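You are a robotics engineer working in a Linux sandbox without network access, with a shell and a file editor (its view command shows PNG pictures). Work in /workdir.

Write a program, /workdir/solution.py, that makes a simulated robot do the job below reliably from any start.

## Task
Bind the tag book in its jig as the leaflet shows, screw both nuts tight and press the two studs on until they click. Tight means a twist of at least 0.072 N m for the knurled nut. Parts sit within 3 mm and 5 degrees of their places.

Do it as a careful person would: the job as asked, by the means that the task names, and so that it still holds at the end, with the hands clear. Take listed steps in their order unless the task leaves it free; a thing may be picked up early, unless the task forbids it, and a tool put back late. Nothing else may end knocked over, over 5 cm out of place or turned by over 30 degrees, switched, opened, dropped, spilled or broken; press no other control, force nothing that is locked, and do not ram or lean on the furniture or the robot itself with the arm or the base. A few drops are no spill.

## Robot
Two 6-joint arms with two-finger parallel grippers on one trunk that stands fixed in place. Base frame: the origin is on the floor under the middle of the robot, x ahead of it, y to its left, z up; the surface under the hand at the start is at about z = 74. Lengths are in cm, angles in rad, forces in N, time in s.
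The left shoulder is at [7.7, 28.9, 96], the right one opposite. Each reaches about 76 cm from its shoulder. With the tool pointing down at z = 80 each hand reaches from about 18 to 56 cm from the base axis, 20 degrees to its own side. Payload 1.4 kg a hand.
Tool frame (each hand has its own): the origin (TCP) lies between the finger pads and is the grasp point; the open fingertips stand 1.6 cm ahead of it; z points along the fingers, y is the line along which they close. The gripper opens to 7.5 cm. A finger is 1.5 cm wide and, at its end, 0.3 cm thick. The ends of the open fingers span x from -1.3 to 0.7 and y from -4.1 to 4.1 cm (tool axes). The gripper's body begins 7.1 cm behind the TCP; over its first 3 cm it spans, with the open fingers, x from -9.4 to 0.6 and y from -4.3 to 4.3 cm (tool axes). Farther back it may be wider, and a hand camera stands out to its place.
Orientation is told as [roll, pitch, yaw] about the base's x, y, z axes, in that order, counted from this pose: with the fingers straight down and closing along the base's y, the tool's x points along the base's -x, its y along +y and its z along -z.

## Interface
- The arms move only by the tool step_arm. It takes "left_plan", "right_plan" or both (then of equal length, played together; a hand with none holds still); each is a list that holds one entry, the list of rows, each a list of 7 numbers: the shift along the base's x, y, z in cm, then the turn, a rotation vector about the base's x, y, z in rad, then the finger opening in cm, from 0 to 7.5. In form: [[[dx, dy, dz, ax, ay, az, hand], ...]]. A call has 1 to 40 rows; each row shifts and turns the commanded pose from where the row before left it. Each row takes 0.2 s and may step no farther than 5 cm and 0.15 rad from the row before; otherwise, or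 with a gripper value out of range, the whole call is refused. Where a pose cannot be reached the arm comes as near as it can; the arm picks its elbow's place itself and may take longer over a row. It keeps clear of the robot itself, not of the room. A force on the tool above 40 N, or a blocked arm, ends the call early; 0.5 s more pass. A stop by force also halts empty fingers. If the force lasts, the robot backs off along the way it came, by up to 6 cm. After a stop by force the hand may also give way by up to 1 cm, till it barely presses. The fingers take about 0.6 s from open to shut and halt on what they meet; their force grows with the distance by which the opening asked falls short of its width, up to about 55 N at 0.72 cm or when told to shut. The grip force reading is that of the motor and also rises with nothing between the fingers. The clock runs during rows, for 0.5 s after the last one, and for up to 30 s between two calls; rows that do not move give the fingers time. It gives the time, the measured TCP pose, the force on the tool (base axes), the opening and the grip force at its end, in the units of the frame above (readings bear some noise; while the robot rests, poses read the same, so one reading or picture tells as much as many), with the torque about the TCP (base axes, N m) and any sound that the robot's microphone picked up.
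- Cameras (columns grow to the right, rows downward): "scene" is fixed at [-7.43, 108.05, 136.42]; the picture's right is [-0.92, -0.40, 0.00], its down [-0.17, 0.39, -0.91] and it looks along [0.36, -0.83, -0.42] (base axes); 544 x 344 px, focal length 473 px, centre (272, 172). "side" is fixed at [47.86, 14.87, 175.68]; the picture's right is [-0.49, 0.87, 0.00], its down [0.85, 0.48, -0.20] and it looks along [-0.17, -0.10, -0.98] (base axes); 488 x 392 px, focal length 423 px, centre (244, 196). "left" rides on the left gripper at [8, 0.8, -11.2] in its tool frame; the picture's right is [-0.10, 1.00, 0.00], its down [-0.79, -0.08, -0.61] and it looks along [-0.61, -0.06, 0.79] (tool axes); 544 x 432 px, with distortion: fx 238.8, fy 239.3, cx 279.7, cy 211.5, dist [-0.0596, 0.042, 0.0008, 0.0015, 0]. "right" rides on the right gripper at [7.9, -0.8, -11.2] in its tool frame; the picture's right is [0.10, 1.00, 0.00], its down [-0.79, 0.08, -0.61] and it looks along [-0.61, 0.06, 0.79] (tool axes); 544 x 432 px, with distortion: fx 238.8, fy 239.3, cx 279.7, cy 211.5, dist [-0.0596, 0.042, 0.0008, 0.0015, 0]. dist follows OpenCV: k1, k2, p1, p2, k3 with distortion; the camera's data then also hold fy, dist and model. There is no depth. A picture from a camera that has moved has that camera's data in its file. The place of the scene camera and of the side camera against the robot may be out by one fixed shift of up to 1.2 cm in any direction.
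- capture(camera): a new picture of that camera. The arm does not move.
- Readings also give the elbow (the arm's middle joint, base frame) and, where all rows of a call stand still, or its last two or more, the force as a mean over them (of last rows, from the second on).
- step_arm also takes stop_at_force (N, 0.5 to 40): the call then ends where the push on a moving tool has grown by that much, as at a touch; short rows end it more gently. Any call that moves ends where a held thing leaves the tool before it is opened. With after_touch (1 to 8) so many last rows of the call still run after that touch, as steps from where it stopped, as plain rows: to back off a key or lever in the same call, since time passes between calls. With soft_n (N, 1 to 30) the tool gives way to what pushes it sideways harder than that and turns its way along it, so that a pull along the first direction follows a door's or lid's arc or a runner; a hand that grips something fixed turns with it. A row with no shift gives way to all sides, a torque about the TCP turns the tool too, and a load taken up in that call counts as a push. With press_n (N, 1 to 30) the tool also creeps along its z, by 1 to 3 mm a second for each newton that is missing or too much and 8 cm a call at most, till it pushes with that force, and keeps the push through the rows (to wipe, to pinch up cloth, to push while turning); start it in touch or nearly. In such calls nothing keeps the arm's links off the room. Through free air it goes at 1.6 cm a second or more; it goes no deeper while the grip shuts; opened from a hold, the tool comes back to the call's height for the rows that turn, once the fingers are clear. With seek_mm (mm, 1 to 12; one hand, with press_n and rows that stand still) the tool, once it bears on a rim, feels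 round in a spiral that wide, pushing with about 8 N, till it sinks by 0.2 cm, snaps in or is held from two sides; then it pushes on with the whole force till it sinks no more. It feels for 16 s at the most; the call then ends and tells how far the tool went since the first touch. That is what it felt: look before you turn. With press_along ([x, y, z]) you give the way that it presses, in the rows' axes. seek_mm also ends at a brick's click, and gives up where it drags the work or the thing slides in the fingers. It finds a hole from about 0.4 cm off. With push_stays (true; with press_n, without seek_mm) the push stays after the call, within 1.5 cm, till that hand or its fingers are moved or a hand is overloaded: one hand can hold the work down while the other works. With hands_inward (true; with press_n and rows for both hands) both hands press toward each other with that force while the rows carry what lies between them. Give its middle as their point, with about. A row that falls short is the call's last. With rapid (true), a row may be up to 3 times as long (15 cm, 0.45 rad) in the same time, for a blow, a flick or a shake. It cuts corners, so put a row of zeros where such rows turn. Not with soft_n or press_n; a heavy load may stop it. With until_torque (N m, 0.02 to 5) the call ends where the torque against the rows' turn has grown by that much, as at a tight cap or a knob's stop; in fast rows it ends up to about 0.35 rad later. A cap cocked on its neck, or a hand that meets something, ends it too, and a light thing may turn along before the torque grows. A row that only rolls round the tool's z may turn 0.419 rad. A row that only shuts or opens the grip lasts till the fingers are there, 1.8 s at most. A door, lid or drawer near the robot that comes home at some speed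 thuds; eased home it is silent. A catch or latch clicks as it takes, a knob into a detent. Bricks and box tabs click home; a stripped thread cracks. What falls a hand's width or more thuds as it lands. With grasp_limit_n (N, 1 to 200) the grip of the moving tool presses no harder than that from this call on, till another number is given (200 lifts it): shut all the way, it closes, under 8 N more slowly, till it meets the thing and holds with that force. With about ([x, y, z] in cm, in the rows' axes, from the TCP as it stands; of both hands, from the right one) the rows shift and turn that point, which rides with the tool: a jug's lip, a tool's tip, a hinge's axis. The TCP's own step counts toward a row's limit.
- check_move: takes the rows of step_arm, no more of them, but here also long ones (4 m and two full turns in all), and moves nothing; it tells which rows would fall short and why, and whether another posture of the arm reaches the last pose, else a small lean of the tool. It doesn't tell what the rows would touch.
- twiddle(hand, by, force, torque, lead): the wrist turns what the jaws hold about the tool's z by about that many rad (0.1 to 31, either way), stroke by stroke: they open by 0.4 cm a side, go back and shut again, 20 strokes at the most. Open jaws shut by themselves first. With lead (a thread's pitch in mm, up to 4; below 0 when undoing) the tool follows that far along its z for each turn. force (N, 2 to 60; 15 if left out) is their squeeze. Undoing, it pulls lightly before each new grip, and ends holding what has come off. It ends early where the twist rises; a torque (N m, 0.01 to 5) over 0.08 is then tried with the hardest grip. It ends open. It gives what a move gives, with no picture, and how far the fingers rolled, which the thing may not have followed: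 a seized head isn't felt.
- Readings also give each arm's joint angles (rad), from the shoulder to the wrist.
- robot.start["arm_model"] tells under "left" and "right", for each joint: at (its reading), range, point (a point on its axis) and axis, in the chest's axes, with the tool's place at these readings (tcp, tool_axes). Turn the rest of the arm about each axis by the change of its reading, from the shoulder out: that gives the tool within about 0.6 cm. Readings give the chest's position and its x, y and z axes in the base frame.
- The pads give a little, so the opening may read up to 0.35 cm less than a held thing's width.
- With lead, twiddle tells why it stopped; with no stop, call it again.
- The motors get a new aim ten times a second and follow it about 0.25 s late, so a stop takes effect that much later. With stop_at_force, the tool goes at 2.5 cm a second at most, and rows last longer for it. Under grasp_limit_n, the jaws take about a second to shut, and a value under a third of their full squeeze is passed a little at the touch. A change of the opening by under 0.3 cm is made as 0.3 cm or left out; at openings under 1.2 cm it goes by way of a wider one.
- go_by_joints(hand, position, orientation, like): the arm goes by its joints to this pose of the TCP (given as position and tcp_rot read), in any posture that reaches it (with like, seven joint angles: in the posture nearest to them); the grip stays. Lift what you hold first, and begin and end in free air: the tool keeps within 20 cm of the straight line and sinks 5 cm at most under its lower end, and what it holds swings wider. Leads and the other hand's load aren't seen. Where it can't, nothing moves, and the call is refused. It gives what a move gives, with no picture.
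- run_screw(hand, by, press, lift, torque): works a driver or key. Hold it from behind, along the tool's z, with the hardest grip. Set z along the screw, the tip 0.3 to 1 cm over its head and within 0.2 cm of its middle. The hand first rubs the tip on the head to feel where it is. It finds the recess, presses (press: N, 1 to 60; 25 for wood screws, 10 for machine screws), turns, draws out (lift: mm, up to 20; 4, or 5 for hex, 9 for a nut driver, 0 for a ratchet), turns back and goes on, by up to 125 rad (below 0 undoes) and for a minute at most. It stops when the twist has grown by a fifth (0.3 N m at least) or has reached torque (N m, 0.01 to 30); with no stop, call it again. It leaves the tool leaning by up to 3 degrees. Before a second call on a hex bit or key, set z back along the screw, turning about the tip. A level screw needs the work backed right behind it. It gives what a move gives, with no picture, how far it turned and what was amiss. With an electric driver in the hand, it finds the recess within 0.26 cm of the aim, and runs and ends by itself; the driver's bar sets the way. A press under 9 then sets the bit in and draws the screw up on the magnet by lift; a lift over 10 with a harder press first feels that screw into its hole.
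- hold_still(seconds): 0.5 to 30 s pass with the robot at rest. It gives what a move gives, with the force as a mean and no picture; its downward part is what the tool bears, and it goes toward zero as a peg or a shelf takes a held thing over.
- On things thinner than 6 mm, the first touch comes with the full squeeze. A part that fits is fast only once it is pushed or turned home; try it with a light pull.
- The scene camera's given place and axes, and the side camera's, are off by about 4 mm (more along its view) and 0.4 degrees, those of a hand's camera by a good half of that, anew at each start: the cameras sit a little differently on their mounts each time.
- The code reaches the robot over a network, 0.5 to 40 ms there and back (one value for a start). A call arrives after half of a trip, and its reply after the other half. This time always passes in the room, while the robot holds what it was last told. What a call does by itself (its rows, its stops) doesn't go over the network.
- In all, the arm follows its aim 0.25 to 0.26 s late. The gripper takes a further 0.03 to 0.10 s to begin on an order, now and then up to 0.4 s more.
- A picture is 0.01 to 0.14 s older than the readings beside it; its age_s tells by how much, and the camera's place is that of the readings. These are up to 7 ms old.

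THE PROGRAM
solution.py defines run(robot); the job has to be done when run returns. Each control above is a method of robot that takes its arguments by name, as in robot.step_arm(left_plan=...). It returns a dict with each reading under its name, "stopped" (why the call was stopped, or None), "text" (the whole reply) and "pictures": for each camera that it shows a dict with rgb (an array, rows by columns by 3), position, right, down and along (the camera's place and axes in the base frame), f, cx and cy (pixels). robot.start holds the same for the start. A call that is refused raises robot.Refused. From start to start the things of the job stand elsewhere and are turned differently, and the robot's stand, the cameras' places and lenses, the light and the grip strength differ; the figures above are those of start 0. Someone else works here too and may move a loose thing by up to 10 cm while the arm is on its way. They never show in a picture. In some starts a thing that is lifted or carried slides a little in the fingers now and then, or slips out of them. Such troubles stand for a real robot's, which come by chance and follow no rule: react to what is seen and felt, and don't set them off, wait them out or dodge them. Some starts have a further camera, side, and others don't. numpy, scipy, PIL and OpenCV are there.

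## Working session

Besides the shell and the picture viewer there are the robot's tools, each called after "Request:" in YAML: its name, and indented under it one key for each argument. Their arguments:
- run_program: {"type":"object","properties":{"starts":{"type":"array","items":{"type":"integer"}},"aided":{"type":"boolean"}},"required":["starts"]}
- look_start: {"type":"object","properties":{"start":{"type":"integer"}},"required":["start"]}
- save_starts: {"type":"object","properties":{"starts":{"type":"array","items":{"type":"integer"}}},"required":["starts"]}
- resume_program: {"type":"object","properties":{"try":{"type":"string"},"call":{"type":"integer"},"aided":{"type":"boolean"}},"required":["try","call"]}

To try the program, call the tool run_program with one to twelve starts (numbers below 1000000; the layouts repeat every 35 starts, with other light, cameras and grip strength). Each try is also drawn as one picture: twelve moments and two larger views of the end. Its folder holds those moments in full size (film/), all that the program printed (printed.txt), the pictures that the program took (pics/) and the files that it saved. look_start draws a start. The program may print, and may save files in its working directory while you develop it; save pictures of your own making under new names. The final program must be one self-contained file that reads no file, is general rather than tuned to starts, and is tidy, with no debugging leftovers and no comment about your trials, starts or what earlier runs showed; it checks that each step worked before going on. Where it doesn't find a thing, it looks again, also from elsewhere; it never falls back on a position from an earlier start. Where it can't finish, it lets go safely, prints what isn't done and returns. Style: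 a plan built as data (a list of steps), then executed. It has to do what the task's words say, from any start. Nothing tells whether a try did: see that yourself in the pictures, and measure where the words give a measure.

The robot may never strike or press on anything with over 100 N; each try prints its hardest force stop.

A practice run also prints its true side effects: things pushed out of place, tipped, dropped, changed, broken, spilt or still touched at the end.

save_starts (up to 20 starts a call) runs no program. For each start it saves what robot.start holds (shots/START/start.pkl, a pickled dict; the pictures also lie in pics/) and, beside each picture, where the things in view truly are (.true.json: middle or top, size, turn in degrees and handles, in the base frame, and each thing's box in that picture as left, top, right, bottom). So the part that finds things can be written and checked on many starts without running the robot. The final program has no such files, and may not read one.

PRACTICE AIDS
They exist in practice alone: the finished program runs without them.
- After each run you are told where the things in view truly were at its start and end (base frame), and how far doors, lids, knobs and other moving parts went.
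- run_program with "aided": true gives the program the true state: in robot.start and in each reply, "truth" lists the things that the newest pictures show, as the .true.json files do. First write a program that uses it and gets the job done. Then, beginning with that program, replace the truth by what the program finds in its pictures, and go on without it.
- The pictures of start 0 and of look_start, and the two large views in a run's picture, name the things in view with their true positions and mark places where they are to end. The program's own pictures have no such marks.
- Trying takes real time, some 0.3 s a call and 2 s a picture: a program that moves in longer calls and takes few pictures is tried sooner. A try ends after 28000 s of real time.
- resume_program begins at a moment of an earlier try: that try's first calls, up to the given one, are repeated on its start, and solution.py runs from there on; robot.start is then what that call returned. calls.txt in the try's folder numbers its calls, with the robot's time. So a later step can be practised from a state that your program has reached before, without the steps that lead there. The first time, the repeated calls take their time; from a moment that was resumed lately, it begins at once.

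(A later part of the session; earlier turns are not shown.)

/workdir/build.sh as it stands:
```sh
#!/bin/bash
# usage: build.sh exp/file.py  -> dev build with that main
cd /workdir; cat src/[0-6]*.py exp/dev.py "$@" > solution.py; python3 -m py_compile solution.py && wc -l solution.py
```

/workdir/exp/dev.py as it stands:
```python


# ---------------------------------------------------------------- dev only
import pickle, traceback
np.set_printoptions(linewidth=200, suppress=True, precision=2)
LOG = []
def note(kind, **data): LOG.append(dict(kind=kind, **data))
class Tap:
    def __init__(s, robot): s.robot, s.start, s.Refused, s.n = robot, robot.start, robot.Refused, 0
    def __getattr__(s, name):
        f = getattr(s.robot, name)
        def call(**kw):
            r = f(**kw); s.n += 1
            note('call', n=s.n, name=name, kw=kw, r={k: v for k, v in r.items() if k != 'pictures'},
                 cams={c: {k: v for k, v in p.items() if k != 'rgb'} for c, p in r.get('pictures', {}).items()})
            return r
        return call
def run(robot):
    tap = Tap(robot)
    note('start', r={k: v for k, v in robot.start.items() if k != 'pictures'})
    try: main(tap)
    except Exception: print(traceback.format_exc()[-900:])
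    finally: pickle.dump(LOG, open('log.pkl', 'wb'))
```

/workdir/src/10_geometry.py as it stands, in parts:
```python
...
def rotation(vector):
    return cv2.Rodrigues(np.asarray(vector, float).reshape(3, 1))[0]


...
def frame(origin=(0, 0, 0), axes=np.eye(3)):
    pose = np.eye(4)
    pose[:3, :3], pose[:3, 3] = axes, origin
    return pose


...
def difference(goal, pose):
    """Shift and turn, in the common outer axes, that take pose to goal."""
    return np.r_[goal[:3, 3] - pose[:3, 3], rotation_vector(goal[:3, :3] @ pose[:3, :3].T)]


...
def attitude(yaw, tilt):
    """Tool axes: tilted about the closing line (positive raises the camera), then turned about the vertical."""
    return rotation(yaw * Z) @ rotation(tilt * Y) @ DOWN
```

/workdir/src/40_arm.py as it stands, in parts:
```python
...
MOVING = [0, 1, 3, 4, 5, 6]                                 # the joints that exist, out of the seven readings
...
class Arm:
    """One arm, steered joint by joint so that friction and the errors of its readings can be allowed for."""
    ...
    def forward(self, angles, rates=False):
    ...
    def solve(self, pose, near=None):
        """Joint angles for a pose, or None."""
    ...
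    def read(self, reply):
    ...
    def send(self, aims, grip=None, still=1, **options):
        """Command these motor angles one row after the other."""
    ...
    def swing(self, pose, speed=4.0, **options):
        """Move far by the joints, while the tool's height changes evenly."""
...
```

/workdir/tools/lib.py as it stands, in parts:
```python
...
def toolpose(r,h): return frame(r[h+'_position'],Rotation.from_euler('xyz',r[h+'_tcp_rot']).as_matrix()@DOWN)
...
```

```bash
cd /workdir/tools; cat >> lib.py <<'E'
class Fake:
    def __init__(s,st): s.start=st
def log(run): return pickle.load(open(glob.glob(f'/workdir/runs/{run}*/log.pkl')[0],'rb'))
E
cat > a1.py <<'E'
from lib import *
L=log('007'); A=Arm(Fake(L[0]['r']),'left'); cmd=A.forward(A.joints); q=A.joints; qc=q
for e in L[1:]:
    for row in e['kw']['left_plan'][0]: cmd=frame(cmd[:3,3]+row[:3],rotation(row[3:6])@cmd[:3,:3])
    A.read(e['r']); qn=A.solve(cmd,q)
    if int(sys.argv[1])<=e['n']<int(sys.argv[2]): print(e['n'],len(e['kw']['left_plan'][0]),'%.1f'%e['r']['clock'],' | '.join('%5.1f %5.1f %5.1f'%(a,b,c) for a,b,c in zip((qn-qc)*1e3,(A.joints-q)*1e3,(qn-A.joints)*1e3)))
    q=A.joints;qc=qn
E
python3 a1.py 108 140
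```

```text
108 3 135.3  18.0  10.3   2.2 |  53.7  16.0  18.9 |  29.1  13.8   5.4 |  12.4   3.7   6.9 |  31.9   5.9  10.3 |   3.0  10.6   1.6
109 3 136.4 -16.5  -6.7  -7.6 | -54.0 -22.1 -13.0 | -28.5  -5.7 -17.4 | -15.5  -3.6  -5.0 | -32.5  -4.5 -17.6 | -26.7 -14.6 -10.5
110 3 137.6  -0.6  -1.6  -6.6 |  59.1  27.2  18.9 |  -0.9  -2.0 -16.3 |  15.6   4.7   5.9 |  -0.0  -6.8 -10.9 |  23.9   5.2   8.2
111 3 138.7  16.1   5.9   3.6 | -58.3 -29.2 -10.1 |  23.2   2.9   4.1 | -16.4  -4.7  -5.8 |  31.5   7.7  12.9 |   1.8   2.9   7.0
112 3 139.9   2.6   6.5  -0.3 |  69.9  43.0  16.8 | -37.6 -15.7 -17.8 |  19.1   5.5   7.8 |   2.6   5.7   9.7 |   0.0   4.6   2.4
113 3 141.0 -18.9 -12.8  -6.4 | -62.0 -29.8 -15.4 |   0.0  -3.7 -14.2 |  -0.0  -0.1   7.9 | -34.6 -10.0 -14.9 | -18.9  -8.2  -8.2
114 3 142.2  18.0   7.4   4.2 |  56.6  29.0  12.3 |  22.5  -1.9  10.2 |   0.0   3.8   4.0 |  34.5   7.6  12.0 |  21.4   5.9   7.3
115 3 143.3   1.5   2.6   3.0 | -60.6 -36.7 -11.6 |   6.6  16.1   0.7 | -13.7  -9.0  -0.7 |  -0.0   1.9  10.1 |   0.0  -0.8   8.1
116 3 144.4 -16.3  -6.1  -7.2 |  63.4  34.5  17.3 | -32.0 -14.9 -16.4 |  18.8  10.1   7.9 | -32.2  -5.0 -17.2 |   0.0   2.2   5.9
117 3 145.6  -0.9  -1.9  -6.1 | -58.1 -29.5 -11.2 |  26.6   1.1   9.1 | -18.3  -2.7  -7.7 |  -1.5  -0.5 -18.2 | -21.0  -9.2  -5.9
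118 3 146.7  16.2   8.4   1.6 |  58.2  30.0  17.0 |   3.3   5.0   7.4 |  -2.1  -4.0  -5.9 |  -1.9  -5.7 -14.5 |  23.3  12.4   5.0
119 3 147.9 -16.6  -8.8  -6.2 | -58.0 -24.3 -16.7 | -23.7  -6.4  -9.9 |  15.3   2.6   6.8 |  36.0  11.4  10.2 | -25.1 -10.1 -10.0
120 3 149.0  -1.8  -0.9  -7.0 |  53.4  24.5  12.1 |  25.6   1.5  14.2 |   0.0   4.8   2.0 | -34.0  -8.7 -15.2 |  -1.9  -1.9 -10.1
121 3 150.1  -0.7  -0.7  -7.0 | -57.0 -23.6 -21.3 |   2.0   3.9  12.3 | -13.1  -6.0  -5.0 |  33.6   7.6  10.8 |   0.0   1.4 -11.5
122 3 151.3  -0.0  -0.5  -6.5 |  52.0  17.6  13.1 | -23.9  -1.2 -10.4 |  15.4   2.4   8.0 | -32.9  -8.8 -13.3 |  -0.0  -0.3 -11.3
123 3 152.4  15.2   7.9   0.8 | -51.1 -21.4 -16.6 |  -0.5   0.7 -11.7 |  -0.0  -1.5   9.5 |  34.6  10.2  11.1 |   0.0   0.8 -12.0
124 3 153.6 -16.6  -8.6  -7.2 |  55.2  18.4  20.2 |  -2.1  -2.4 -11.3 |  -0.6   2.6   6.3 | -34.1  -8.8 -14.2 |   0.0  -2.0 -10.0
125 3 154.7  16.3   7.3   1.7 | -48.1 -12.2 -15.8 |  23.4   4.8   7.2 | -15.3  -5.1  -3.8 |  33.2   5.9  13.1 |  -0.0  -0.2  -9.8
126 3 155.8  -0.0   0.1   1.6 |  49.1  13.6  19.8 | -25.6  -2.0 -16.4 |  16.7   3.5   9.4 |  -0.0   1.7  11.4 |  -0.0  -0.2  -9.6
127 3 157.0   0.0   0.8   0.7 | -49.1  -9.4 -19.9 |  -1.5  -7.3 -10.6 |  -0.0   3.6   5.8 | -31.3  -2.4 -17.6 |   0.0   0.5 -10.1
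128 3 158.1   2.4   2.7   0.4 |  -2.5   0.2 -22.7 |  33.1   9.4  13.1 | -16.3  -2.2  -8.3 |  -3.3  -4.8 -16.1 |  22.2   8.5   3.6
129 3 159.3 -16.5  -5.4 -10.7 |  -3.3  -7.6 -18.4 |   1.8   9.4   5.5 |  -3.9  -9.5  -2.7 |  32.7   5.8  10.8 | -22.4  -2.4 -16.4
130 3 160.4  -1.8  -1.4 -11.1 |  48.4   8.2  21.8 | -29.1  -0.0 -23.5 |  18.6   1.6  14.3 |  -0.0   0.7  10.1 |  -3.1  -6.5 -13.1
131 3 161.6  -0.5  -0.4 -11.2 | -44.8  -3.5 -19.5 |  -7.7 -22.2  -9.0 |   3.5  12.7   5.2 | -31.8  -6.4 -15.3 |  22.3   7.8   1.4
132 3 162.7   0.0  -4.7  -6.5 |   0.0  -3.5 -16.0 |  36.2  20.8   6.4 | -21.9  -8.7  -8.0 |  32.6   3.6  13.7 | -21.3  -7.3 -12.5
133 3 163.8  14.2   8.9  -1.3 |  44.0  16.3  11.6 | -27.9  -7.5 -14.0 |  -0.0  -2.5  -5.5 |   1.6   6.2   9.2 |  21.8   6.3   3.0
134 3 165.0   1.6  -0.2   0.5 | -53.7 -25.4 -16.8 |  23.7   4.0   5.7 |  13.5   0.9   7.2 | -35.6  -8.7 -17.8 |  -0.0   3.0   0.0
135 3 166.1   2.7   1.8   1.4 |  55.4  28.0  10.6 | -24.5  -0.1 -18.7 |   1.5   1.5   7.1 |   0.0  -6.0 -11.8 | -20.2 -10.3  -9.9
136 3 167.3  -0.0   0.3   1.1 | -44.5 -16.7 -17.2 |  27.1   5.0   3.4 | -32.7 -27.3   1.8 |  31.6   9.2  10.6 |  22.8   5.9   7.0
137 3 168.4  -0.0  -1.2   2.3 |  55.0  29.7   8.1 |   0.5  -1.7   5.6 |  21.4  10.4  12.7 |   0.9   1.7   9.8 |  -0.0   3.8   3.1
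138 3 169.6   0.0   1.5   0.9 | -57.1 -27.2 -21.8 |   3.0   1.2   7.4 | -15.5  -3.7   0.8 |   0.0   1.9   7.8 | -18.9  -6.6  -9.2
139 3 170.7 -15.8  -6.2  -8.7 |  52.2  16.6  13.8 |   1.0   0.7   7.6 |  15.0   5.9   9.9 | -32.2  -6.0 -18.4 |  -0.0  -0.4  -8.8
```

```bash
cd /workdir; cat > exp/x2.py <<'E'
def main(robot):
    A=Arm(robot,'left')
    G=frame([47,11,88],attitude(np.radians(-90),np.radians(-25)))
    A.swing(G)
    d=np.array([1.5,5,4,3,3,2.5])*1e-3
    for s,n in ((1,14),(0,3),(-1,18),(0,3),(1,16)):
        for k in range(n): A.send([A.aim+s*d],still=0)
    A.read(robot.hold_still(seconds=5)); A.read(robot.hold_still(seconds=10))
    for s in (-1,1):
        A.send([A.aim+s*d*k for k in range(1,19)],still=0)
        for k in range(4): A.send([A.aim],still=0)
    for s in (-1,1):
        A.send([A.aim+s*d*18],still=0)
        for k in range(4): A.send([A.aim],still=0)
    for j in range(6):
      for s in (-1,1):
        A.send([A.aim+s*d*18*np.eye(6)[j]],still=0)
E
./build.sh exp/x2.py; sed -i "s/for row in e\['kw'\]\['left_plan'\]\[0\]/for row in e['kw'].get('left_plan',[[]])[0]/; s/len(e\['kw'\]\['left_plan'\]\[0\])/len(e['kw'].get('left_plan',[[]])[0])/; s/log('007')/log(sys.argv[3])/" tools/a1.py
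```

```text
550 solution.py
```

Request:
run_program:
  starts: [0]

```text
start 0: the program ran to its end; ended at 94 s after 89 calls; force stops 0; side effects: none; picture: runs/008_start0/film.png
truly, at the start (base frame, cm): spacer bar middle [46.1, 40.1, 75.0], turned -91.0 degrees; pink page middle [46.8, 28.9, 76.0], turned -87.0 degrees; spacer bar middle [34.5, -25.5, 75.0], turned -105.0 degrees; cream page middle [37.2, -14.6, 76.0], turned -104.0 degrees; spacer bar middle [36.9, 39.6, 75.0], turned -85.0 degrees; gold page middle [37.6, 28.4, 76.0], turned -87.0 degrees; spacer bar middle [43.4, -27.7, 75.0], turned -99.0 degrees; teal front cover middle [46.1, -16.8, 75.9], turned -104.0 degrees; knurled nut middle [52.9, 26.3, 75.3], turned -87.0 degrees; knurled nut middle [52.6, -15.4, 75.3], turned -104.0 degrees; red rose stud middle [53.2, 32.9, 75.6], turned -87.0 degrees; blue jewel stud middle [51.6, -21.8, 75.3], turned -104.0 degrees; back cover middle [47.0, 6.0, 78.2], turned -90.0 degrees; binding jig middle [47.0, 6.0, 74.8], turned -90.0 degrees; cover tray middle [42.2, -20.0, 74.7], turned -104.0 degrees; page tray middle [43.5, 32.7, 74.7], turned -87.0 degrees
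truly, at the end (base frame, cm): spacer bar middle [46.1, 40.1, 75.0], turned -91.0 degrees; pink page middle [46.8, 28.9, 76.0], turned -87.0 degrees; spacer bar middle [34.5, -25.5, 75.0], turned -105.0 degrees; cream page middle [37.2, -14.6, 76.0], turned -104.0 degrees; spacer bar middle [36.9, 39.6, 75.0], turned -85.0 degrees; gold page middle [37.6, 28.4, 76.0], turned -87.0 degrees; spacer bar middle [43.4, -27.7, 75.0], turned -99.0 degrees; teal front cover middle [46.1, -16.8, 75.9], turned -104.0 degrees; knurled nut middle [52.9, 26.3, 75.3], turned -87.0 degrees; knurled nut middle [52.6, -15.4, 75.3], turned -104.0 degrees; red rose stud middle [53.2, 32.9, 75.6], turned -87.0 degrees; blue jewel stud middle [51.6, -21.8, 75.3], turned -104.0 degrees; back cover middle [47.0, 6.0, 78.2], turned -90.0 degrees; binding jig middle [47.0, 6.0, 74.8], turned -90.0 degrees; page tray middle [43.5, 32.7, 74.7], turned -87.0 degrees; tag book leaflet middle [69.4, 4.4, 87.3], turned -91.0 degrees
```

```bash
cd /workdir/tools; python3 a1.py 0 140 008
```

```text
1 23 5.3 -229.0 -223.4  -5.6 | 327.7 306.5  21.2 | -126.9 -110.3 -16.6 | -373.5 -365.3  -8.2 | -407.9 -391.1 -16.7 | -1756.7 -1742.8 -13.9
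2 1 6.0   1.5   0.3  -4.4 |   5.0   1.8  24.5 |   3.9   1.5 -14.1 |   3.0  -5.7   0.6 |   3.0  -1.2 -12.5 |   2.5  -4.2  -7.2
3 1 6.8   1.5  -0.6  -2.3 |   5.0   9.0  20.5 |   4.0  -3.5  -6.6 |   3.0   3.4   0.1 |   3.0  -0.2  -9.3 |   2.5  -0.4  -4.3
4 1 7.5   1.5   0.1  -0.9 |   5.0  -0.2  25.7 |   4.0   1.2  -3.8 |   3.0  -1.0   4.1 |   3.0   0.0  -6.3 |   2.5   0.1  -1.9
5 1 8.2   1.5   2.1  -1.5 |   5.0   6.7  24.1 |   4.0   2.6  -2.4 |   3.0  -0.7   7.9 |   3.0   1.0  -4.3 |   2.5   1.3  -0.7
6 1 9.0   1.5   0.4  -0.5 |   5.0  -0.6  29.7 |   4.0   1.9  -0.2 |   3.0  -1.0  11.9 |   3.0  -0.1  -1.2 |   2.5  -0.6   2.4
7 1 9.7   1.5   0.4   0.6 |   5.0   5.8  28.9 |   4.0   3.7   0.1 |   3.0  -0.1  14.9 |   3.0   0.5   1.3 |   2.5   1.3   3.6
8 1 10.5   1.5   0.6   1.5 |   5.0  11.8  22.1 |   4.0  -2.5   6.6 |   3.0   7.1  10.8 |   3.0  -0.2   4.4 |   2.5   0.7   5.4
9 1 11.4   1.5   1.3   1.8 |   5.0  -1.0  28.1 |   4.0   9.8   0.8 |   3.0  -0.7  14.5 |   3.0   0.9   6.6 |   2.5   2.7   5.2
10 1 12.2   1.5   1.3   2.0 |   5.0   5.8  27.3 |   4.0   4.1   0.7 |   3.0   3.8  13.7 |   3.0   1.8   7.7 |   2.5  -0.2   7.9
11 1 12.9   1.5  -1.1   4.6 |   5.0   2.5  29.8 |   4.0   8.8  -4.1 |   3.0  -0.2  16.9 |   3.0   0.5  10.2 |   2.5   2.3   8.1
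12 1 13.6   1.5   0.7   5.4 |   5.0   8.1  26.7 |   4.0  -2.9   2.8 |   3.0   5.0  14.9 |   3.0   1.0  12.2 |   2.5   0.8   9.8
13 1 14.4   1.5   1.4   5.5 |   5.0   5.6  26.1 |   4.0   2.5   4.4 |   3.0   7.6  10.3 |   3.0   7.0   8.2 |   2.5   3.8   8.5
14 1 15.1   1.5   0.8   6.2 |   5.0   3.1  28.1 |   4.0   7.5   0.8 |   3.0   3.1  10.1 |   3.0   2.2   9.1 |   2.5   3.7   7.3
15 1 15.9   1.5   2.0   5.7 |   5.0   8.7  24.4 |   4.0  -0.1   4.9 |   3.0   2.3  10.8 |   3.0   2.5   9.5 |   2.5   1.3   8.5
16 1 16.6  -0.0   1.2   4.5 |   0.0   1.0  23.4 |  -0.0  -1.2   6.1 |   0.0   1.5   9.3 |  -0.0  -0.4  10.0 |  -0.0  -1.2   9.7
17 1 17.3  -0.0   0.1   4.4 |   0.0  -0.3  23.7 |  -0.0   0.9   5.2 |   0.0  -0.6  10.0 |   0.0   0.0  10.0 |   0.0   0.1   9.7
18 1 18.1  -0.0  -0.0   4.4 |   0.0   0.1  23.6 |  -0.0   0.2   5.0 |   0.0  -0.3  10.3 |  -0.0  -0.0  10.0 |  -0.0  -0.0   9.7
19 1 18.8  -1.5  -0.6   3.5 |  -5.0   1.1  17.5 |  -4.0  -1.2   2.2 |  -3.0   7.9  -0.6 |  -3.0  -0.4   7.4 |  -2.5   0.5   6.6
20 1 19.6  -1.5  -0.1   2.1 |  -5.0  -0.9  13.4 |  -4.0   1.2  -3.0 |  -3.0  -1.6  -2.0 |  -3.0  -0.5   4.9 |  -2.5   0.3   3.8
21 1 20.5  -1.5   0.8  -0.1 |  -5.0   0.3   8.0 |  -3.9  -2.8  -4.1 |  -3.1   1.0  -6.0 |  -3.0   0.8   1.1 |  -2.5  -0.6   1.9
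22 1 21.2  -1.5  -2.1   0.4 |  -5.0  -0.1   3.2 |  -4.1  -0.6  -7.5 |  -2.9   0.8  -9.7 |  -3.0  -0.0  -1.9 |  -2.5  -0.1  -0.5
23 1 22.0  -1.5   0.4  -1.4 |  -5.0  -0.7  -1.2 |  -4.0  -3.5  -8.0 |  -3.0  -3.0  -9.8 |  -3.0  -0.9  -3.9 |  -2.5  -1.1  -1.9
24 1 22.7  -1.5  -1.4  -1.5 |  -5.0  -0.1  -6.0 |  -4.0  -0.8 -11.3 |  -3.0  -2.9  -9.8 |  -3.0   0.6  -7.6 |  -2.5   0.0  -4.4
25 1 23.5  -1.5  -0.3  -2.7 |  -5.0   0.1 -11.1 |  -4.0  -2.6 -12.7 |  -3.0  -2.8 -10.0 |  -3.0  -1.8  -8.8 |  -2.5  -1.5  -5.4
26 1 24.2  -1.5  -2.3  -1.9 |  -5.0  -0.0 -16.1 |  -4.0  -0.9 -15.8 |  -3.0  -3.2  -9.8 |  -3.0  -0.0 -11.8 |  -2.5  -2.6  -5.3
27 1 25.0  -1.5   0.1  -3.5 |  -5.0  -1.7 -19.4 |  -4.0  -8.0 -11.8 |  -3.0  -8.9  -3.9 |  -3.0   0.7 -15.5 |  -2.5  -0.9  -6.9
28 1 25.7  -1.5   0.2  -5.3 |  -5.0  -0.2 -24.2 |  -4.0  -1.1 -14.7 |  -3.0  -3.7  -3.2 |  -3.0  -2.2 -16.3 |  -2.5  -0.1  -9.4
29 1 26.6  -1.5  -1.1  -5.7 |  -5.0  -0.8 -28.5 |  -4.0 -12.3  -6.4 |  -3.0  -0.6  -5.6 |  -3.0  -5.6 -13.7 |  -2.5  -6.7  -5.1
30 1 27.4  -1.5  -1.8  -5.4 |  -5.0   0.4 -33.9 |  -4.0  -3.9  -6.6 |  -3.0   0.3  -9.0 |  -3.0  -0.8 -15.9 |  -2.5  -0.6  -7.1
31 1 28.2  -1.5  -0.1  -6.8 |  -5.0  -5.0 -34.0 |  -4.0  -3.8  -6.8 |  -3.0  -2.4  -9.5 |  -3.0  -0.6 -18.3 |  -2.5  -2.4  -7.1
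32 1 29.0  -1.5  -0.9  -7.4 |  -5.0  -5.5 -33.5 |  -4.0  -1.4  -9.4 |  -3.0  -2.0 -10.5 |  -3.0  -2.8 -18.4 |  -2.5  -0.4  -9.2
33 1 29.7  -1.5  -4.3  -4.6 |  -5.0  -5.1 -33.4 |  -4.0 -11.7  -1.7 |  -3.0   1.1 -14.6 |  -3.0  -6.5 -14.9 |  -2.5  -3.7  -8.0
34 1 30.5  -1.5   0.6  -6.6 |  -5.0  -5.4 -33.0 |  -4.0  -0.8  -4.9 |  -3.0  -3.3 -14.3 |  -3.0   0.6 -18.5 |  -2.5  -2.2  -8.4
35 1 31.2  -1.5  -2.9  -5.3 |  -5.0  -9.1 -28.9 |  -4.0  -0.7  -8.2 |  -3.0  -2.2 -15.0 |  -3.0  -7.2 -14.4 |  -2.5  -5.2  -5.7
36 1 32.0  -1.5  -0.3  -6.4 |  -5.0   0.8 -34.7 |  -4.0 -12.6   0.4 |  -3.0  -0.1 -18.0 |  -3.0  -0.9 -16.5 |  -2.5  -0.0  -8.2
37 1 32.8   0.0  -1.7  -4.7 |   0.0  -2.3 -32.4 |  -0.0   3.0  -2.6 |   0.0  -3.1 -14.8 |  -0.0  -1.3 -15.2 |   0.0  -4.2  -4.0
38 1 33.5  -0.0  -0.1  -4.6 |   0.0   0.3 -32.7 |  -0.0  -0.9  -1.7 |   0.0   0.7 -15.5 |  -0.0  -0.0 -15.1 |  -0.0  -0.1  -3.9
39 1 34.3  -0.0  -0.1  -4.5 |   0.0   0.3 -33.0 |  -0.0  -0.9  -0.7 |   0.0   0.7 -16.1 |  -0.0  -0.0 -15.1 |  -0.0  -0.1  -3.8
40 1 35.1   1.5  -0.4  -2.7 |   5.0  -2.8 -25.2 |   4.0   2.0   1.3 |   3.0  -7.6  -5.5 |   3.0  -0.1 -12.0 |   2.5  -0.5  -0.8
41 1 35.9   1.5   0.3  -1.5 |   5.0   1.4 -21.6 |   4.0  -2.4   7.7 |   3.0   2.9  -5.5 |   3.0  -0.7  -8.3 |   2.5  -0.5   2.1
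42 1 36.6   1.5   1.2  -1.1 |   5.0  -0.3 -16.3 |   4.0   1.3  10.4 |   3.0  -0.8  -1.7 |   3.0   2.1  -7.3 |   2.5   0.9   3.8
43 1 37.4   1.5   1.1  -0.8 |   5.0   0.9 -12.3 |   4.0   1.1  13.3 |   3.0   1.6  -0.3 |   3.0  -1.3  -3.0 |   2.5  -0.4   6.7
44 1 38.2   1.5  -0.2   0.9 |   5.0  -0.6  -6.6 |   4.0   7.4   9.9 |   3.0  -2.6   5.3 |   3.0   0.6  -0.6 |   2.5   1.7   7.5
45 1 39.1   1.5   3.2  -0.8 |   5.0  -0.5  -1.2 |   4.0  10.2   3.7 |   3.0   0.1   8.2 |   3.0   1.7   0.6 |   2.5   5.2   4.7
46 1 40.0   1.5  -1.3   2.0 |   5.0   0.8   3.0 |   4.0   5.8   1.9 |   3.0   2.3   8.9 |   3.0  -2.4   6.1 |   2.5   1.6   5.7
47 1 40.7   1.5   1.8   1.7 |   5.0   1.7   6.3 |   4.0   1.8   4.1 |   3.0   1.2  10.7 |   3.0   2.5   6.6 |   2.5   2.5   5.7
48 1 41.5   1.5  -0.1   3.4 |   5.0  -1.7  13.0 |   4.0   3.8   4.3 |   3.0  -2.8  16.6 |   3.0   0.3   9.3 |   2.5   2.0   6.2
49 1 42.2   1.5   1.1   3.8 |   5.0   0.3  17.7 |   4.0   2.0   6.3 |   3.0   8.4  11.2 |   3.0   3.2   9.1 |   2.5   5.1   3.6
50 1 42.9   1.5  -1.1   6.4 |   5.0   2.3  20.4 |   4.0   2.9   7.4 |   3.0   6.3   7.9 |   3.0  -1.3  13.5 |   2.5  -2.8   8.9
51 1 43.7   1.5   1.0   6.9 |   5.0   2.2  23.2 |   4.0   5.5   6.0 |   3.0  -0.8  11.7 |   3.0   2.6  13.9 |   2.5   0.2  11.2
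52 1 44.4   1.5   3.6   4.8 |   5.0   5.4  22.8 |   4.0   5.2   4.8 |   3.0   2.7  11.9 |   3.0   6.0  10.9 |   2.5   6.8   6.8
53 1 45.2   1.5   0.3   6.1 |   5.0   5.7  22.1 |   4.0   2.4   6.4 |   3.0   3.6  11.3 |   3.0   2.5  11.4 |   2.5   0.7   8.6
54 1 45.9   1.5   1.8   5.7 |   5.0   5.8  21.3 |   4.0   3.6   6.7 |   3.0   5.5   8.8 |   3.0   1.2  13.1 |   2.5  -0.8  12.0
55 1 46.6   1.5   2.7   4.5 |   5.0   8.9  17.3 |   4.0   2.4   8.4 |   3.0   5.8   6.0 |   3.0   9.1   7.0 |   2.5   7.6   6.9
56 0 52.2  -0.0   0.5   4.0 |   0.0   0.6  16.7 |  -0.0   1.1   7.3 |   0.0   0.7   5.3 |  -0.0  -0.2   7.2 |  -0.0   1.5   5.4
57 0 62.7  -0.0   0.6   3.5 |   0.0   0.5  16.3 |  -0.0   2.0   5.3 |   0.0   0.1   5.2 |  -0.0   1.0   6.1 |  -0.0  -0.2   5.6
58 18 66.8 -27.0 -18.1  -5.5 | -90.0 -47.6 -26.1 | -72.0 -48.5 -18.2 | -54.0 -39.0  -9.8 | -54.0 -33.6 -14.3 | -45.0 -32.2  -7.2
59 1 67.6   0.0   0.1  -5.6 |  -0.0   1.1 -27.3 |   0.0  -5.0 -13.2 |  -0.0   0.8 -10.6 |   0.0  -1.1 -13.2 |   0.0  -0.4  -6.8
60 1 68.3  -0.0  -0.1  -5.5 |   0.0   0.2 -27.5 |  -0.0  -1.2 -12.0 |   0.0   1.0 -11.6 |  -0.0  -0.0 -13.2 |  -0.0  -0.1  -6.7
61 1 69.1  -0.0   0.2  -5.7 |   0.0  -1.6 -25.9 |  -0.0   2.4 -14.4 |   0.0  -2.9  -8.7 |  -0.0   0.8 -13.9 |  -0.0   1.0  -7.7
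62 1 69.8   0.0  -0.1  -5.6 |  -0.0   0.2 -26.1 |   0.0  -1.2 -13.2 |  -0.0   1.0  -9.7 |   0.0  -0.0 -13.9 |   0.0  -0.1  -7.6
63 18 74.0  27.0  17.2   4.2 |  90.0  42.3  21.5 |  72.0  51.6   7.2 |  54.0  32.1  12.2 |  54.0  29.9  10.2 |  45.0  27.1  10.3
64 1 74.7   0.0   0.5   3.7 |  -0.0  -0.6  22.2 |   0.0   1.9   5.3 |  -0.0  -1.8  14.0 |   0.0   1.1   9.1 |  -0.0   2.6   7.6
65 1 75.4  -0.0  -0.4   4.2 |   0.0   1.5  20.7 |  -0.0  -2.0   7.4 |   0.0   2.7  11.3 |  -0.0  -0.8   9.9 |  -0.0  -1.2   8.8
66 1 76.2   0.0   0.1   4.1 |  -0.0  -0.4  21.1 |   0.0   0.7   6.7 |  -0.0  -0.3  11.6 |   0.0   0.0   9.9 |   0.0   0.1   8.7
67 1 76.9  -0.0   0.1   4.0 |  -0.0  -0.3  21.3 |   0.0   0.9   5.8 |  -0.0  -0.6  12.3 |  -0.0   0.0   9.9 |   0.0   0.1   8.7
68 2 77.9 -27.0 -19.4  -3.7 | -90.0 -59.1  -9.6 | -72.0 -39.3 -26.9 | -54.0 -38.7  -3.0 | -54.0 -25.4 -18.7 | -45.0 -22.9 -13.4
69 1 78.6   0.0  -1.7  -1.9 |  -0.0  -1.4  -8.2 |   0.0  -4.0 -22.9 |  -0.0  -2.8  -0.2 |   0.0  -4.9 -13.8 |   0.0  -4.1  -9.3
70 1 79.4  -0.0   0.0  -1.9 |   0.0  -0.1  -8.1 |  -0.0  -0.3 -22.6 |   0.0   0.4  -0.5 |  -0.0   0.0 -13.8 |  -0.0   0.0  -9.3
71 1 80.1  -0.0   0.1  -2.0 |   0.0  -0.6  -7.5 |  -0.0   1.0 -23.6 |   0.0  -1.5   1.0 |  -0.0   0.4 -14.2 |  -0.0   0.5  -9.8
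72 1 80.8   0.0  -0.0  -2.0 |  -0.0  -0.1  -7.5 |   0.0  -0.3 -23.3 |  -0.0   0.4   0.6 |   0.0  -0.0 -14.2 |   0.0  -0.0  -9.8
73 2 81.9  27.0  25.6  -0.6 |  90.0  69.2  13.3 |  72.0  38.0  10.7 |  54.0  49.3   5.3 |  54.0  29.2  10.6 |  45.0  31.0   4.2
74 1 82.6  -0.0   0.5  -1.1 |  -0.0  -1.3  14.6 |   0.0   2.3   8.4 |   0.0  -1.3   6.6 |  -0.0   3.2   7.4 |  -0.0   1.8   2.4
75 1 83.4   0.0  -0.0  -1.1 |   0.0   0.1  14.5 |  -0.0   0.2   8.2 |  -0.0  -0.3   7.0 |  -0.0  -0.0   7.4 |   0.0  -0.0   2.4
76 1 84.1  -0.0   0.1  -1.2 |   0.0  -0.3  14.7 |  -0.0   0.9   7.3 |   0.0  -0.6   7.6 |  -0.0   0.0   7.4 |  -0.0   0.1   2.3
77 1 84.8  -0.0   0.1  -1.2 |   0.0  -0.4  15.1 |  -0.0   0.7   6.7 |   0.0  -0.3   7.9 |  -0.0   0.0   7.4 |  -0.0   0.1   2.2
78 1 85.6 -27.0 -22.3  -5.9 |  -0.0   1.6  13.6 |   0.0  -2.1   8.8 |  -0.0   9.7  -1.8 |  -0.0   0.1   7.2 |   0.0   0.3   1.9
79 1 86.3  27.0  17.3   3.8 |   0.0   1.0  12.6 |  -0.0  -1.1   9.9 |   0.0   3.0  -4.8 |   0.0  -1.2   8.4 |  -0.0  -0.8   2.7
80 1 87.1   0.0   2.0   1.8 | -90.0 -44.1 -33.3 |   0.0   2.4   7.5 |  -0.0  -2.2  -2.6 |   0.0   2.4   6.1 |   0.0   0.4   2.3
81 1 87.8  -0.0   0.9   0.9 |  90.0  38.2  18.4 |  -0.0   0.7   6.8 |   0.0  -0.6  -2.0 |  -0.0   0.0   6.0 |  -0.0   0.7   1.6
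82 1 88.6  -0.0  -1.2   2.1 |   0.0   7.2  11.2 | -72.0 -40.7 -24.5 |   0.0  -3.2   1.2 |  -0.0  -0.8   6.8 |  -0.0  -0.7   2.3
83 1 89.3  -0.0   0.8   1.3 |  -0.0  -1.3  12.5 |  72.0  49.7  -2.2 |  -0.0  -4.1   5.3 |  -0.0   0.7   6.1 |  -0.0  -0.4   2.7
84 1 90.0  -0.0   0.5   0.8 |   0.0   0.3  12.2 |  -0.0  -1.0  -1.3 | -54.0 -31.9 -16.7 |  -0.0   0.6   5.5 |  -0.0   0.4   2.3
85 1 90.8  -0.0  -0.5   1.3 |   0.0  -1.7  13.9 |  -0.0   3.1  -4.4 |  54.0  19.3  17.9 |   0.0  -0.8   6.3 |  -0.0   0.8   1.5
86 1 91.5   0.0   1.1   0.2 |  -0.0   1.8  12.1 |   0.0  -2.9  -1.5 |  -0.0   8.7   9.2 | -54.0 -22.5 -25.3 |   0.0   0.6   0.9
87 1 92.3  -0.0  -1.7   1.9 |  -0.0  -0.4  12.5 |   0.0   0.6  -2.1 |  -0.0   0.9   8.3 |  54.0  10.9  17.8 |  -0.0  -2.6   3.5
88 1 93.0  -0.0  -0.2   2.1 |   0.0  -0.2  12.6 |  -0.0   0.7  -2.8 |   0.0   0.3   8.1 |  -0.0   7.1  10.7 | -45.0 -24.0 -17.5
89 1 93.8   0.0   0.2   1.9 |  -0.0   1.3  11.3 |   0.0  -2.2  -0.6 |  -0.0   2.9   5.2 |   0.0   1.3   9.4 |  45.0   8.9  18.5
```

```bash
cd /workdir/tools; cat > a2.py <<'E'
from lib import *
L=log(sys.argv[3]); A=Arm(Fake(L[0]['r']),'left'); cmd=A.forward(A.joints); q=A.joints; qc=q; D=[];DD=[]
for e in L[1:]:
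    for row in e['kw'].get('left_plan',[[]])[0]: cmd=frame(cmd[:3,3]+row[:3],rotation(row[3:6])@cmd[:3,:3])
    A.read(e['r']); qn=A.solve(cmd,q); j=np.array(e['r']['left_joint angles'])[MOVING]
    D.append(A.joints-j); DD.append(difference(toolpose(e['r'],'left'),A.forward(j)))
    if int(sys.argv[1])<=e['n']<int(sys.argv[2]): print(e['n'],' | '.join('%3.0f %3.0f'%(b,c) for a,b,c in zip((qn-qc)*1e3,(j-q)*1e3,(qn-j)*1e3)))
    q=j;qc=qn
print(np.mean(D,0)*1e3,np.std(D,0)*1e3,np.mean(DD,0)*[10,10,10,1e3,1e3,1e3],np.std(DD,0)*[10,10,10,1e3,1e3,1e3])
print(L[17]['r']['text'][:700])
E
python3 a2.py 0 78 008
```

```text
1 -224  -5 | 304  24 | -107 -20 | -366  -7 | -391 -17 | -1744 -12
2   0  -3 |   4  25 |   0 -16 |  -5   1 |   0 -14 |  -2  -8
3   0  -2 |   7  23 |   0 -12 |   2   2 |   0 -11 |   0  -5
4   0  -0 |   0  28 |   0  -8 |  -2   7 |   0  -8 |   0  -3
5   2  -1 |   8  25 |   0  -4 |   2   8 |   0  -5 |   0  -0
6   2  -1 |   0  30 |   0   0 |   0  11 |   0  -2 |   0   2
7   0   0 |   6  29 |   5  -1 |   0  14 |   0   1 |   0   5
8   0   2 |  10  24 |   0   3 |   5  12 |   0   4 |   2   5
9   2   1 |   0  29 |   7   0 |   0  15 |   1   6 |   2   6
10   0   3 |   5  29 |   4   0 |   3  15 |   0   9 |   0   8
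11   0   4 |   4  30 |   9  -5 |   2  16 |   2  10 |   3   8
12   1   5 |   7  28 |   0  -1 |   2  17 |   2  11 |   0  10
13   0   6 |   7  26 |   0   3 |  10  10 |   5   9 |   5   8
14   2   6 |   2  29 |   8  -1 |   2  11 |   4   8 |   4   6
15   2   5 |   8  26 |   0   3 |   4  10 |   1  10 |   0   9
16   0   5 |   0  26 |   0   3 |  -2  12 |   0  10 |   0   9
17   1   4 |   0  26 |   0   3 |   0  12 |   0  10 |   0   9
18   0   4 |   0  26 |   0   3 |   0  12 |   0  10 |   0   9
19  -1   4 |   2  19 |   0  -1 |   9   0 |   0   7 |  -2   8
20   0   2 |  -2  16 |   0  -5 |   0  -3 |   0   4 |   0   6
21   0   1 |   0  11 |  -1  -8 |   0  -6 |   0   1 |   2   1
22  -2   1 |   0   6 |  -2 -10 |   0  -9 |  -1  -1 |  -2   1
23   2  -2 |   0   1 |  -4 -10 |  -2 -10 |   0  -4 |   2  -4
24  -2  -2 |   0  -4 |  -1 -13 |  -4  -9 |   0  -7 |  -2  -4
25   0  -3 |   0  -9 |  -2 -15 |  -3  -9 |   0 -10 |   0  -7
26  -2  -3 |   0 -14 |   0 -19 |  -4  -8 |   0 -13 |  -3  -6
27   0  -4 |  -1 -18 | -11 -12 |  -7  -4 |   0 -16 |  -2  -7
28  -1  -5 |   0 -23 |   0 -16 |  -3  -4 |  -2 -17 |   0  -9
29   0  -6 |   0 -28 | -14  -6 |   0  -7 |  -5 -15 |  -7  -5
30  -2  -6 |  -2 -31 |   0 -10 |  -4  -6 |   0 -18 |   0  -7
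31   0  -7 |  -4 -32 |  -5  -9 |   0  -9 |  -2 -19 |  -2  -8
32  -2  -7 |  -3 -34 |  -3 -10 |  -1 -11 |  -4 -18 |  -2  -8
33  -3  -5 |  -9 -30 |  -7  -7 |  -2 -12 |  -5 -16 |  -1 -10
34   0  -7 |  -2 -33 |  -6  -5 |  -2 -13 |  -2 -17 |  -4  -8
35  -4  -4 | -10 -28 |   0  -9 |  -2 -14 |  -7 -13 |  -5  -6
36   0  -6 |   0 -33 | -10  -3 |  -1 -16 |   0 -16 |   0  -8
37  -2  -4 |   0 -33 |   0  -3 |   0 -16 |  -1 -15 |  -5  -3
38   0  -4 |  -2 -31 |   0  -3 |   0 -16 |   0 -15 |   0  -3
39   0  -4 |   0 -31 |   0  -3 |   0 -16 |   0 -15 |   0  -3
40   0  -2 |  -2 -24 |   0   1 |  -7  -6 |   0 -12 |   1  -2
41   2  -3 |   0 -19 |   0   5 |   1  -4 |   0  -9 |   0   1
42   0  -1 |   2 -16 |   0   9 |   0  -1 |   0  -6 |   0   3
43   0   0 |   0 -11 |   3  10 |   0   2 |   1  -4 |   0   6
44   0   2 |   0  -6 |   4  10 |   0   5 |   0  -1 |   0   8
45   4  -1 |   0  -1 |  10   4 |   0   8 |   0   2 |   6   5
46   0   1 |   0   4 |   9  -1 |   0  11 |   0   5 |   1   6
47   1   1 |   0   9 |   4  -1 |   0  14 |   2   6 |   4   5
48   0   3 |   0  14 |   0   3 |   2  15 |   0   9 |   0   7
49   0   4 |   0  19 |   1   6 |   7  11 |   2  10 |   3   7
50   0   6 |   2  22 |   4   6 |   5   9 |   2  11 |   0   9
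51   0   7 |   3  24 |   3   7 |   2  10 |   0  14 |   0  12
52   4   5 |   6  23 |   7   4 |   2  11 |   7  10 |   7   7
53   2   4 |   5  23 |   4   4 |   2  12 |   1  12 |   0  10
54   0   6 |   5  23 |   5   3 |   3  12 |   2  13 |   0  12
55   3   4 |   9  19 |   0   7 |   9   6 |   9   7 |   9   6
56   0   4 |   2  17 |   0   7 |   2   4 |   0   7 |   0   6
57   0   4 |   1  16 |   2   5 |   0   4 |   0   7 |   0   6
58 -17  -6 | -49 -25 | -46 -21 | -42  -8 | -32 -15 | -31  -8
59   0  -6 |  -1 -24 |  -3 -18 |   0  -8 |  -1 -14 |   0  -8
60   0  -6 |   0 -24 |   0 -18 |   0  -8 |   0 -14 |   0  -8
61   0  -6 |   0 -24 |  -2 -16 |   0  -8 |   0 -14 |   0  -8
62   0  -6 |   0 -24 |   0 -16 |   0  -8 |   0 -14 |   0  -8
63  19   2 |  43  23 |  51   5 |  33  13 |  31   9 |  28   9
64   0   2 |   0  23 |   0   5 |   0  13 |   0   9 |   1   8
65   0   2 |   0  23 |   0   5 |   0  13 |   0   9 |   0   8
66   0   2 |   0  23 |   0   5 |   0  13 |   0   9 |   0   8
67   0   2 |   0  23 |   0   5 |   0  13 |   0   9 |   0   8
68 -21  -4 | -59  -8 | -39 -28 | -39  -2 | -26 -19 | -24 -13
69  -2  -2 |  -2  -6 |  -3 -25 |  -3   1 |  -4 -15 |  -4  -9
70   0  -2 |   0  -6 |   0 -25 |   0   1 |   0 -15 |   0  -9
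71   0  -2 |   0  -6 |   0 -25 |   0   1 |   0 -15 |   0  -9
72   0  -2 |   0  -6 |   0 -25 |   0   1 |  -1 -14 |   0  -9
73  26  -1 |  70  14 |  38   9 |  49   6 |  31   9 |  30   6
74   0  -1 |  -2  16 |   0   9 |   0   6 |   2   7 |   2   4
75   0  -1 |   2  14 |   0   9 |   0   6 |   0   7 |   0   4
76   0  -1 |   0  14 |   0   9 |   0   6 |   0   7 |   0   4
77   0  -1 |   0  14 |   2   7 |   0   6 |   0   7 |   0   4
[-0.168  1.189 -1.529  0.548 -0.365 -0.252] [0.725 0.997 1.531 1.339 0.825 0.948] [ 0.213 -0.067 -0.114 -0.271  0.227 -0.103] [0.253 0.312 0.279 0.839 1.036 0.964]
clock: 17.3
left_position: [44.94, 11.69, 84.04]
left_tcp_rot: [-0.121, -0.372, -1.517]
left_ft_force: [0.5, 0.3, 1.8]
left_mean force: [-0.03, 0.75, 2.14]
left_ft_torque: [-0.1, 0.01, -0.04]
left_opening: 7.49
left_grasp_force: 0.1
left_joint angles: [0.38, 0.724, 0.0, 1.382, 0.988, 1.183, -1.15]
left_elbow: [24.1, 22.8, 115.79]
right_position: [28.8, -16.84, 100.23]
right_tcp_rot: [0.009, 0.004, 0.009]
right_ft_force: [0.7, -0.9, 0.0]
right_mean force: [-0.09, 0.0, 0.47]
right_ft_torque: [0.02, -0.04, 0.0]
right_opening: 7.49
right_grasp_force: 0.0
right_joint angles: [0.447, 0.117, 0.0, 1.614, 1.41, 1.562, 0.44]
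right_elbow: [10.59, -27.79, 122.2]
left joints allow a turn about the tool's
```

```bash
cd /workdir/tools; cat > a3.py <<'E'
from lib import *
L=log('008'); J=np.array([np.array(e['r']['left_joint angles'])[MOVING] for e in L[1:]])
for j in range(6): print(j,np.round(J[:57,j]*1000).astype(int).tolist())
L=log('007'); J=np.array([np.array(e['r']['left_joint angles'])[MOVING] for e in L[1:]])
for j in range(6):
    ks=np.arange(0.0011,0.02,0.000002); p=np.abs(np.exp(2j*np.pi*J[:,j][None]/ks[:,None]).mean(1)); i=p.argmax(); print(j,ks[i],p[i])
E
python3 a3.py
```

```text
0 [368, 368, 368, 368, 370, 372, 372, 372, 374, 374, 374, 375, 375, 377, 379, 379, 380, 380, 379, 379, 379, 377, 379, 377, 377, 375, 375, 374, 374, 372, 372, 370, 367, 367, 363, 363, 361, 361, 361, 361, 363, 363, 363, 363, 367, 367, 368, 368, 368, 368, 368, 372, 374, 374, 377, 377, 377]
1 [656, 660, 667, 667, 675, 675, 681, 691, 691, 696, 700, 707, 714, 716, 724, 724, 724, 724, 726, 724, 724, 724, 724, 724, 724, 724, 723, 723, 723, 721, 717, 714, 705, 703, 693, 693, 693, 691, 691, 689, 689, 691, 691, 691, 691, 691, 691, 691, 691, 693, 696, 702, 707, 712, 721, 723, 724]
2 [1349, 1349, 1349, 1349, 1349, 1349, 1354, 1354, 1361, 1365, 1374, 1374, 1374, 1382, 1382, 1382, 1382, 1382, 1382, 1382, 1381, 1379, 1375, 1374, 1372, 1372, 1361, 1361, 1347, 1347, 1342, 1339, 1332, 1326, 1326, 1316, 1316, 1316, 1316, 1316, 1316, 1316, 1319, 1323, 1333, 1342, 1346, 1346, 1347, 1351, 1354, 1361, 1365, 1370, 1370, 1370, 1372]
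3 [965, 960, 962, 960, 962, 962, 962, 967, 967, 970, 972, 974, 984, 986, 990, 988, 988, 988, 997, 997, 997, 997, 995, 991, 988, 984, 977, 974, 974, 970, 970, 969, 967, 965, 963, 962, 962, 962, 962, 955, 956, 956, 956, 956, 956, 956, 956, 958, 965, 970, 972, 974, 976, 979, 988, 990, 990]
4 [1168, 1168, 1168, 1168, 1168, 1168, 1168, 1168, 1169, 1169, 1171, 1173, 1178, 1182, 1183, 1183, 1183, 1183, 1183, 1183, 1183, 1182, 1182, 1182, 1182, 1182, 1182, 1180, 1175, 1175, 1173, 1169, 1164, 1162, 1155, 1155, 1154, 1154, 1154, 1154, 1154, 1154, 1155, 1155, 1155, 1155, 1157, 1157, 1159, 1161, 1161, 1168, 1169, 1171, 1180, 1180, 1180]
5 [-1164, -1166, -1166, -1166, -1166, -1166, -1166, -1164, -1162, -1162, -1159, -1159, -1154, -1150, -1150, -1150, -1150, -1150, -1152, -1152, -1150, -1152, -1150, -1152, -1152, -1155, -1157, -1157, -1164, -1164, -1166, -1168, -1169, -1173, -1178, -1178, -1183, -1183, -1183, -1182, -1182, -1182, -1182, -1182, -1176, -1175, -1171, -1171, -1168, -1168, -1168, -1161, -1161, -1161, -1152, -1152, -1152]
0 0.0017460000000000158 0.5356036565512319
1 0.0023420000000000303 0.5578833955946534
2 0.0023420000000000303 0.5745892514739409
3 0.0017460000000000158 0.5844333479006237
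4 0.0023420000000000303 0.5397588972871267
5 0.0022780000000000287 0.5977776262824255
```

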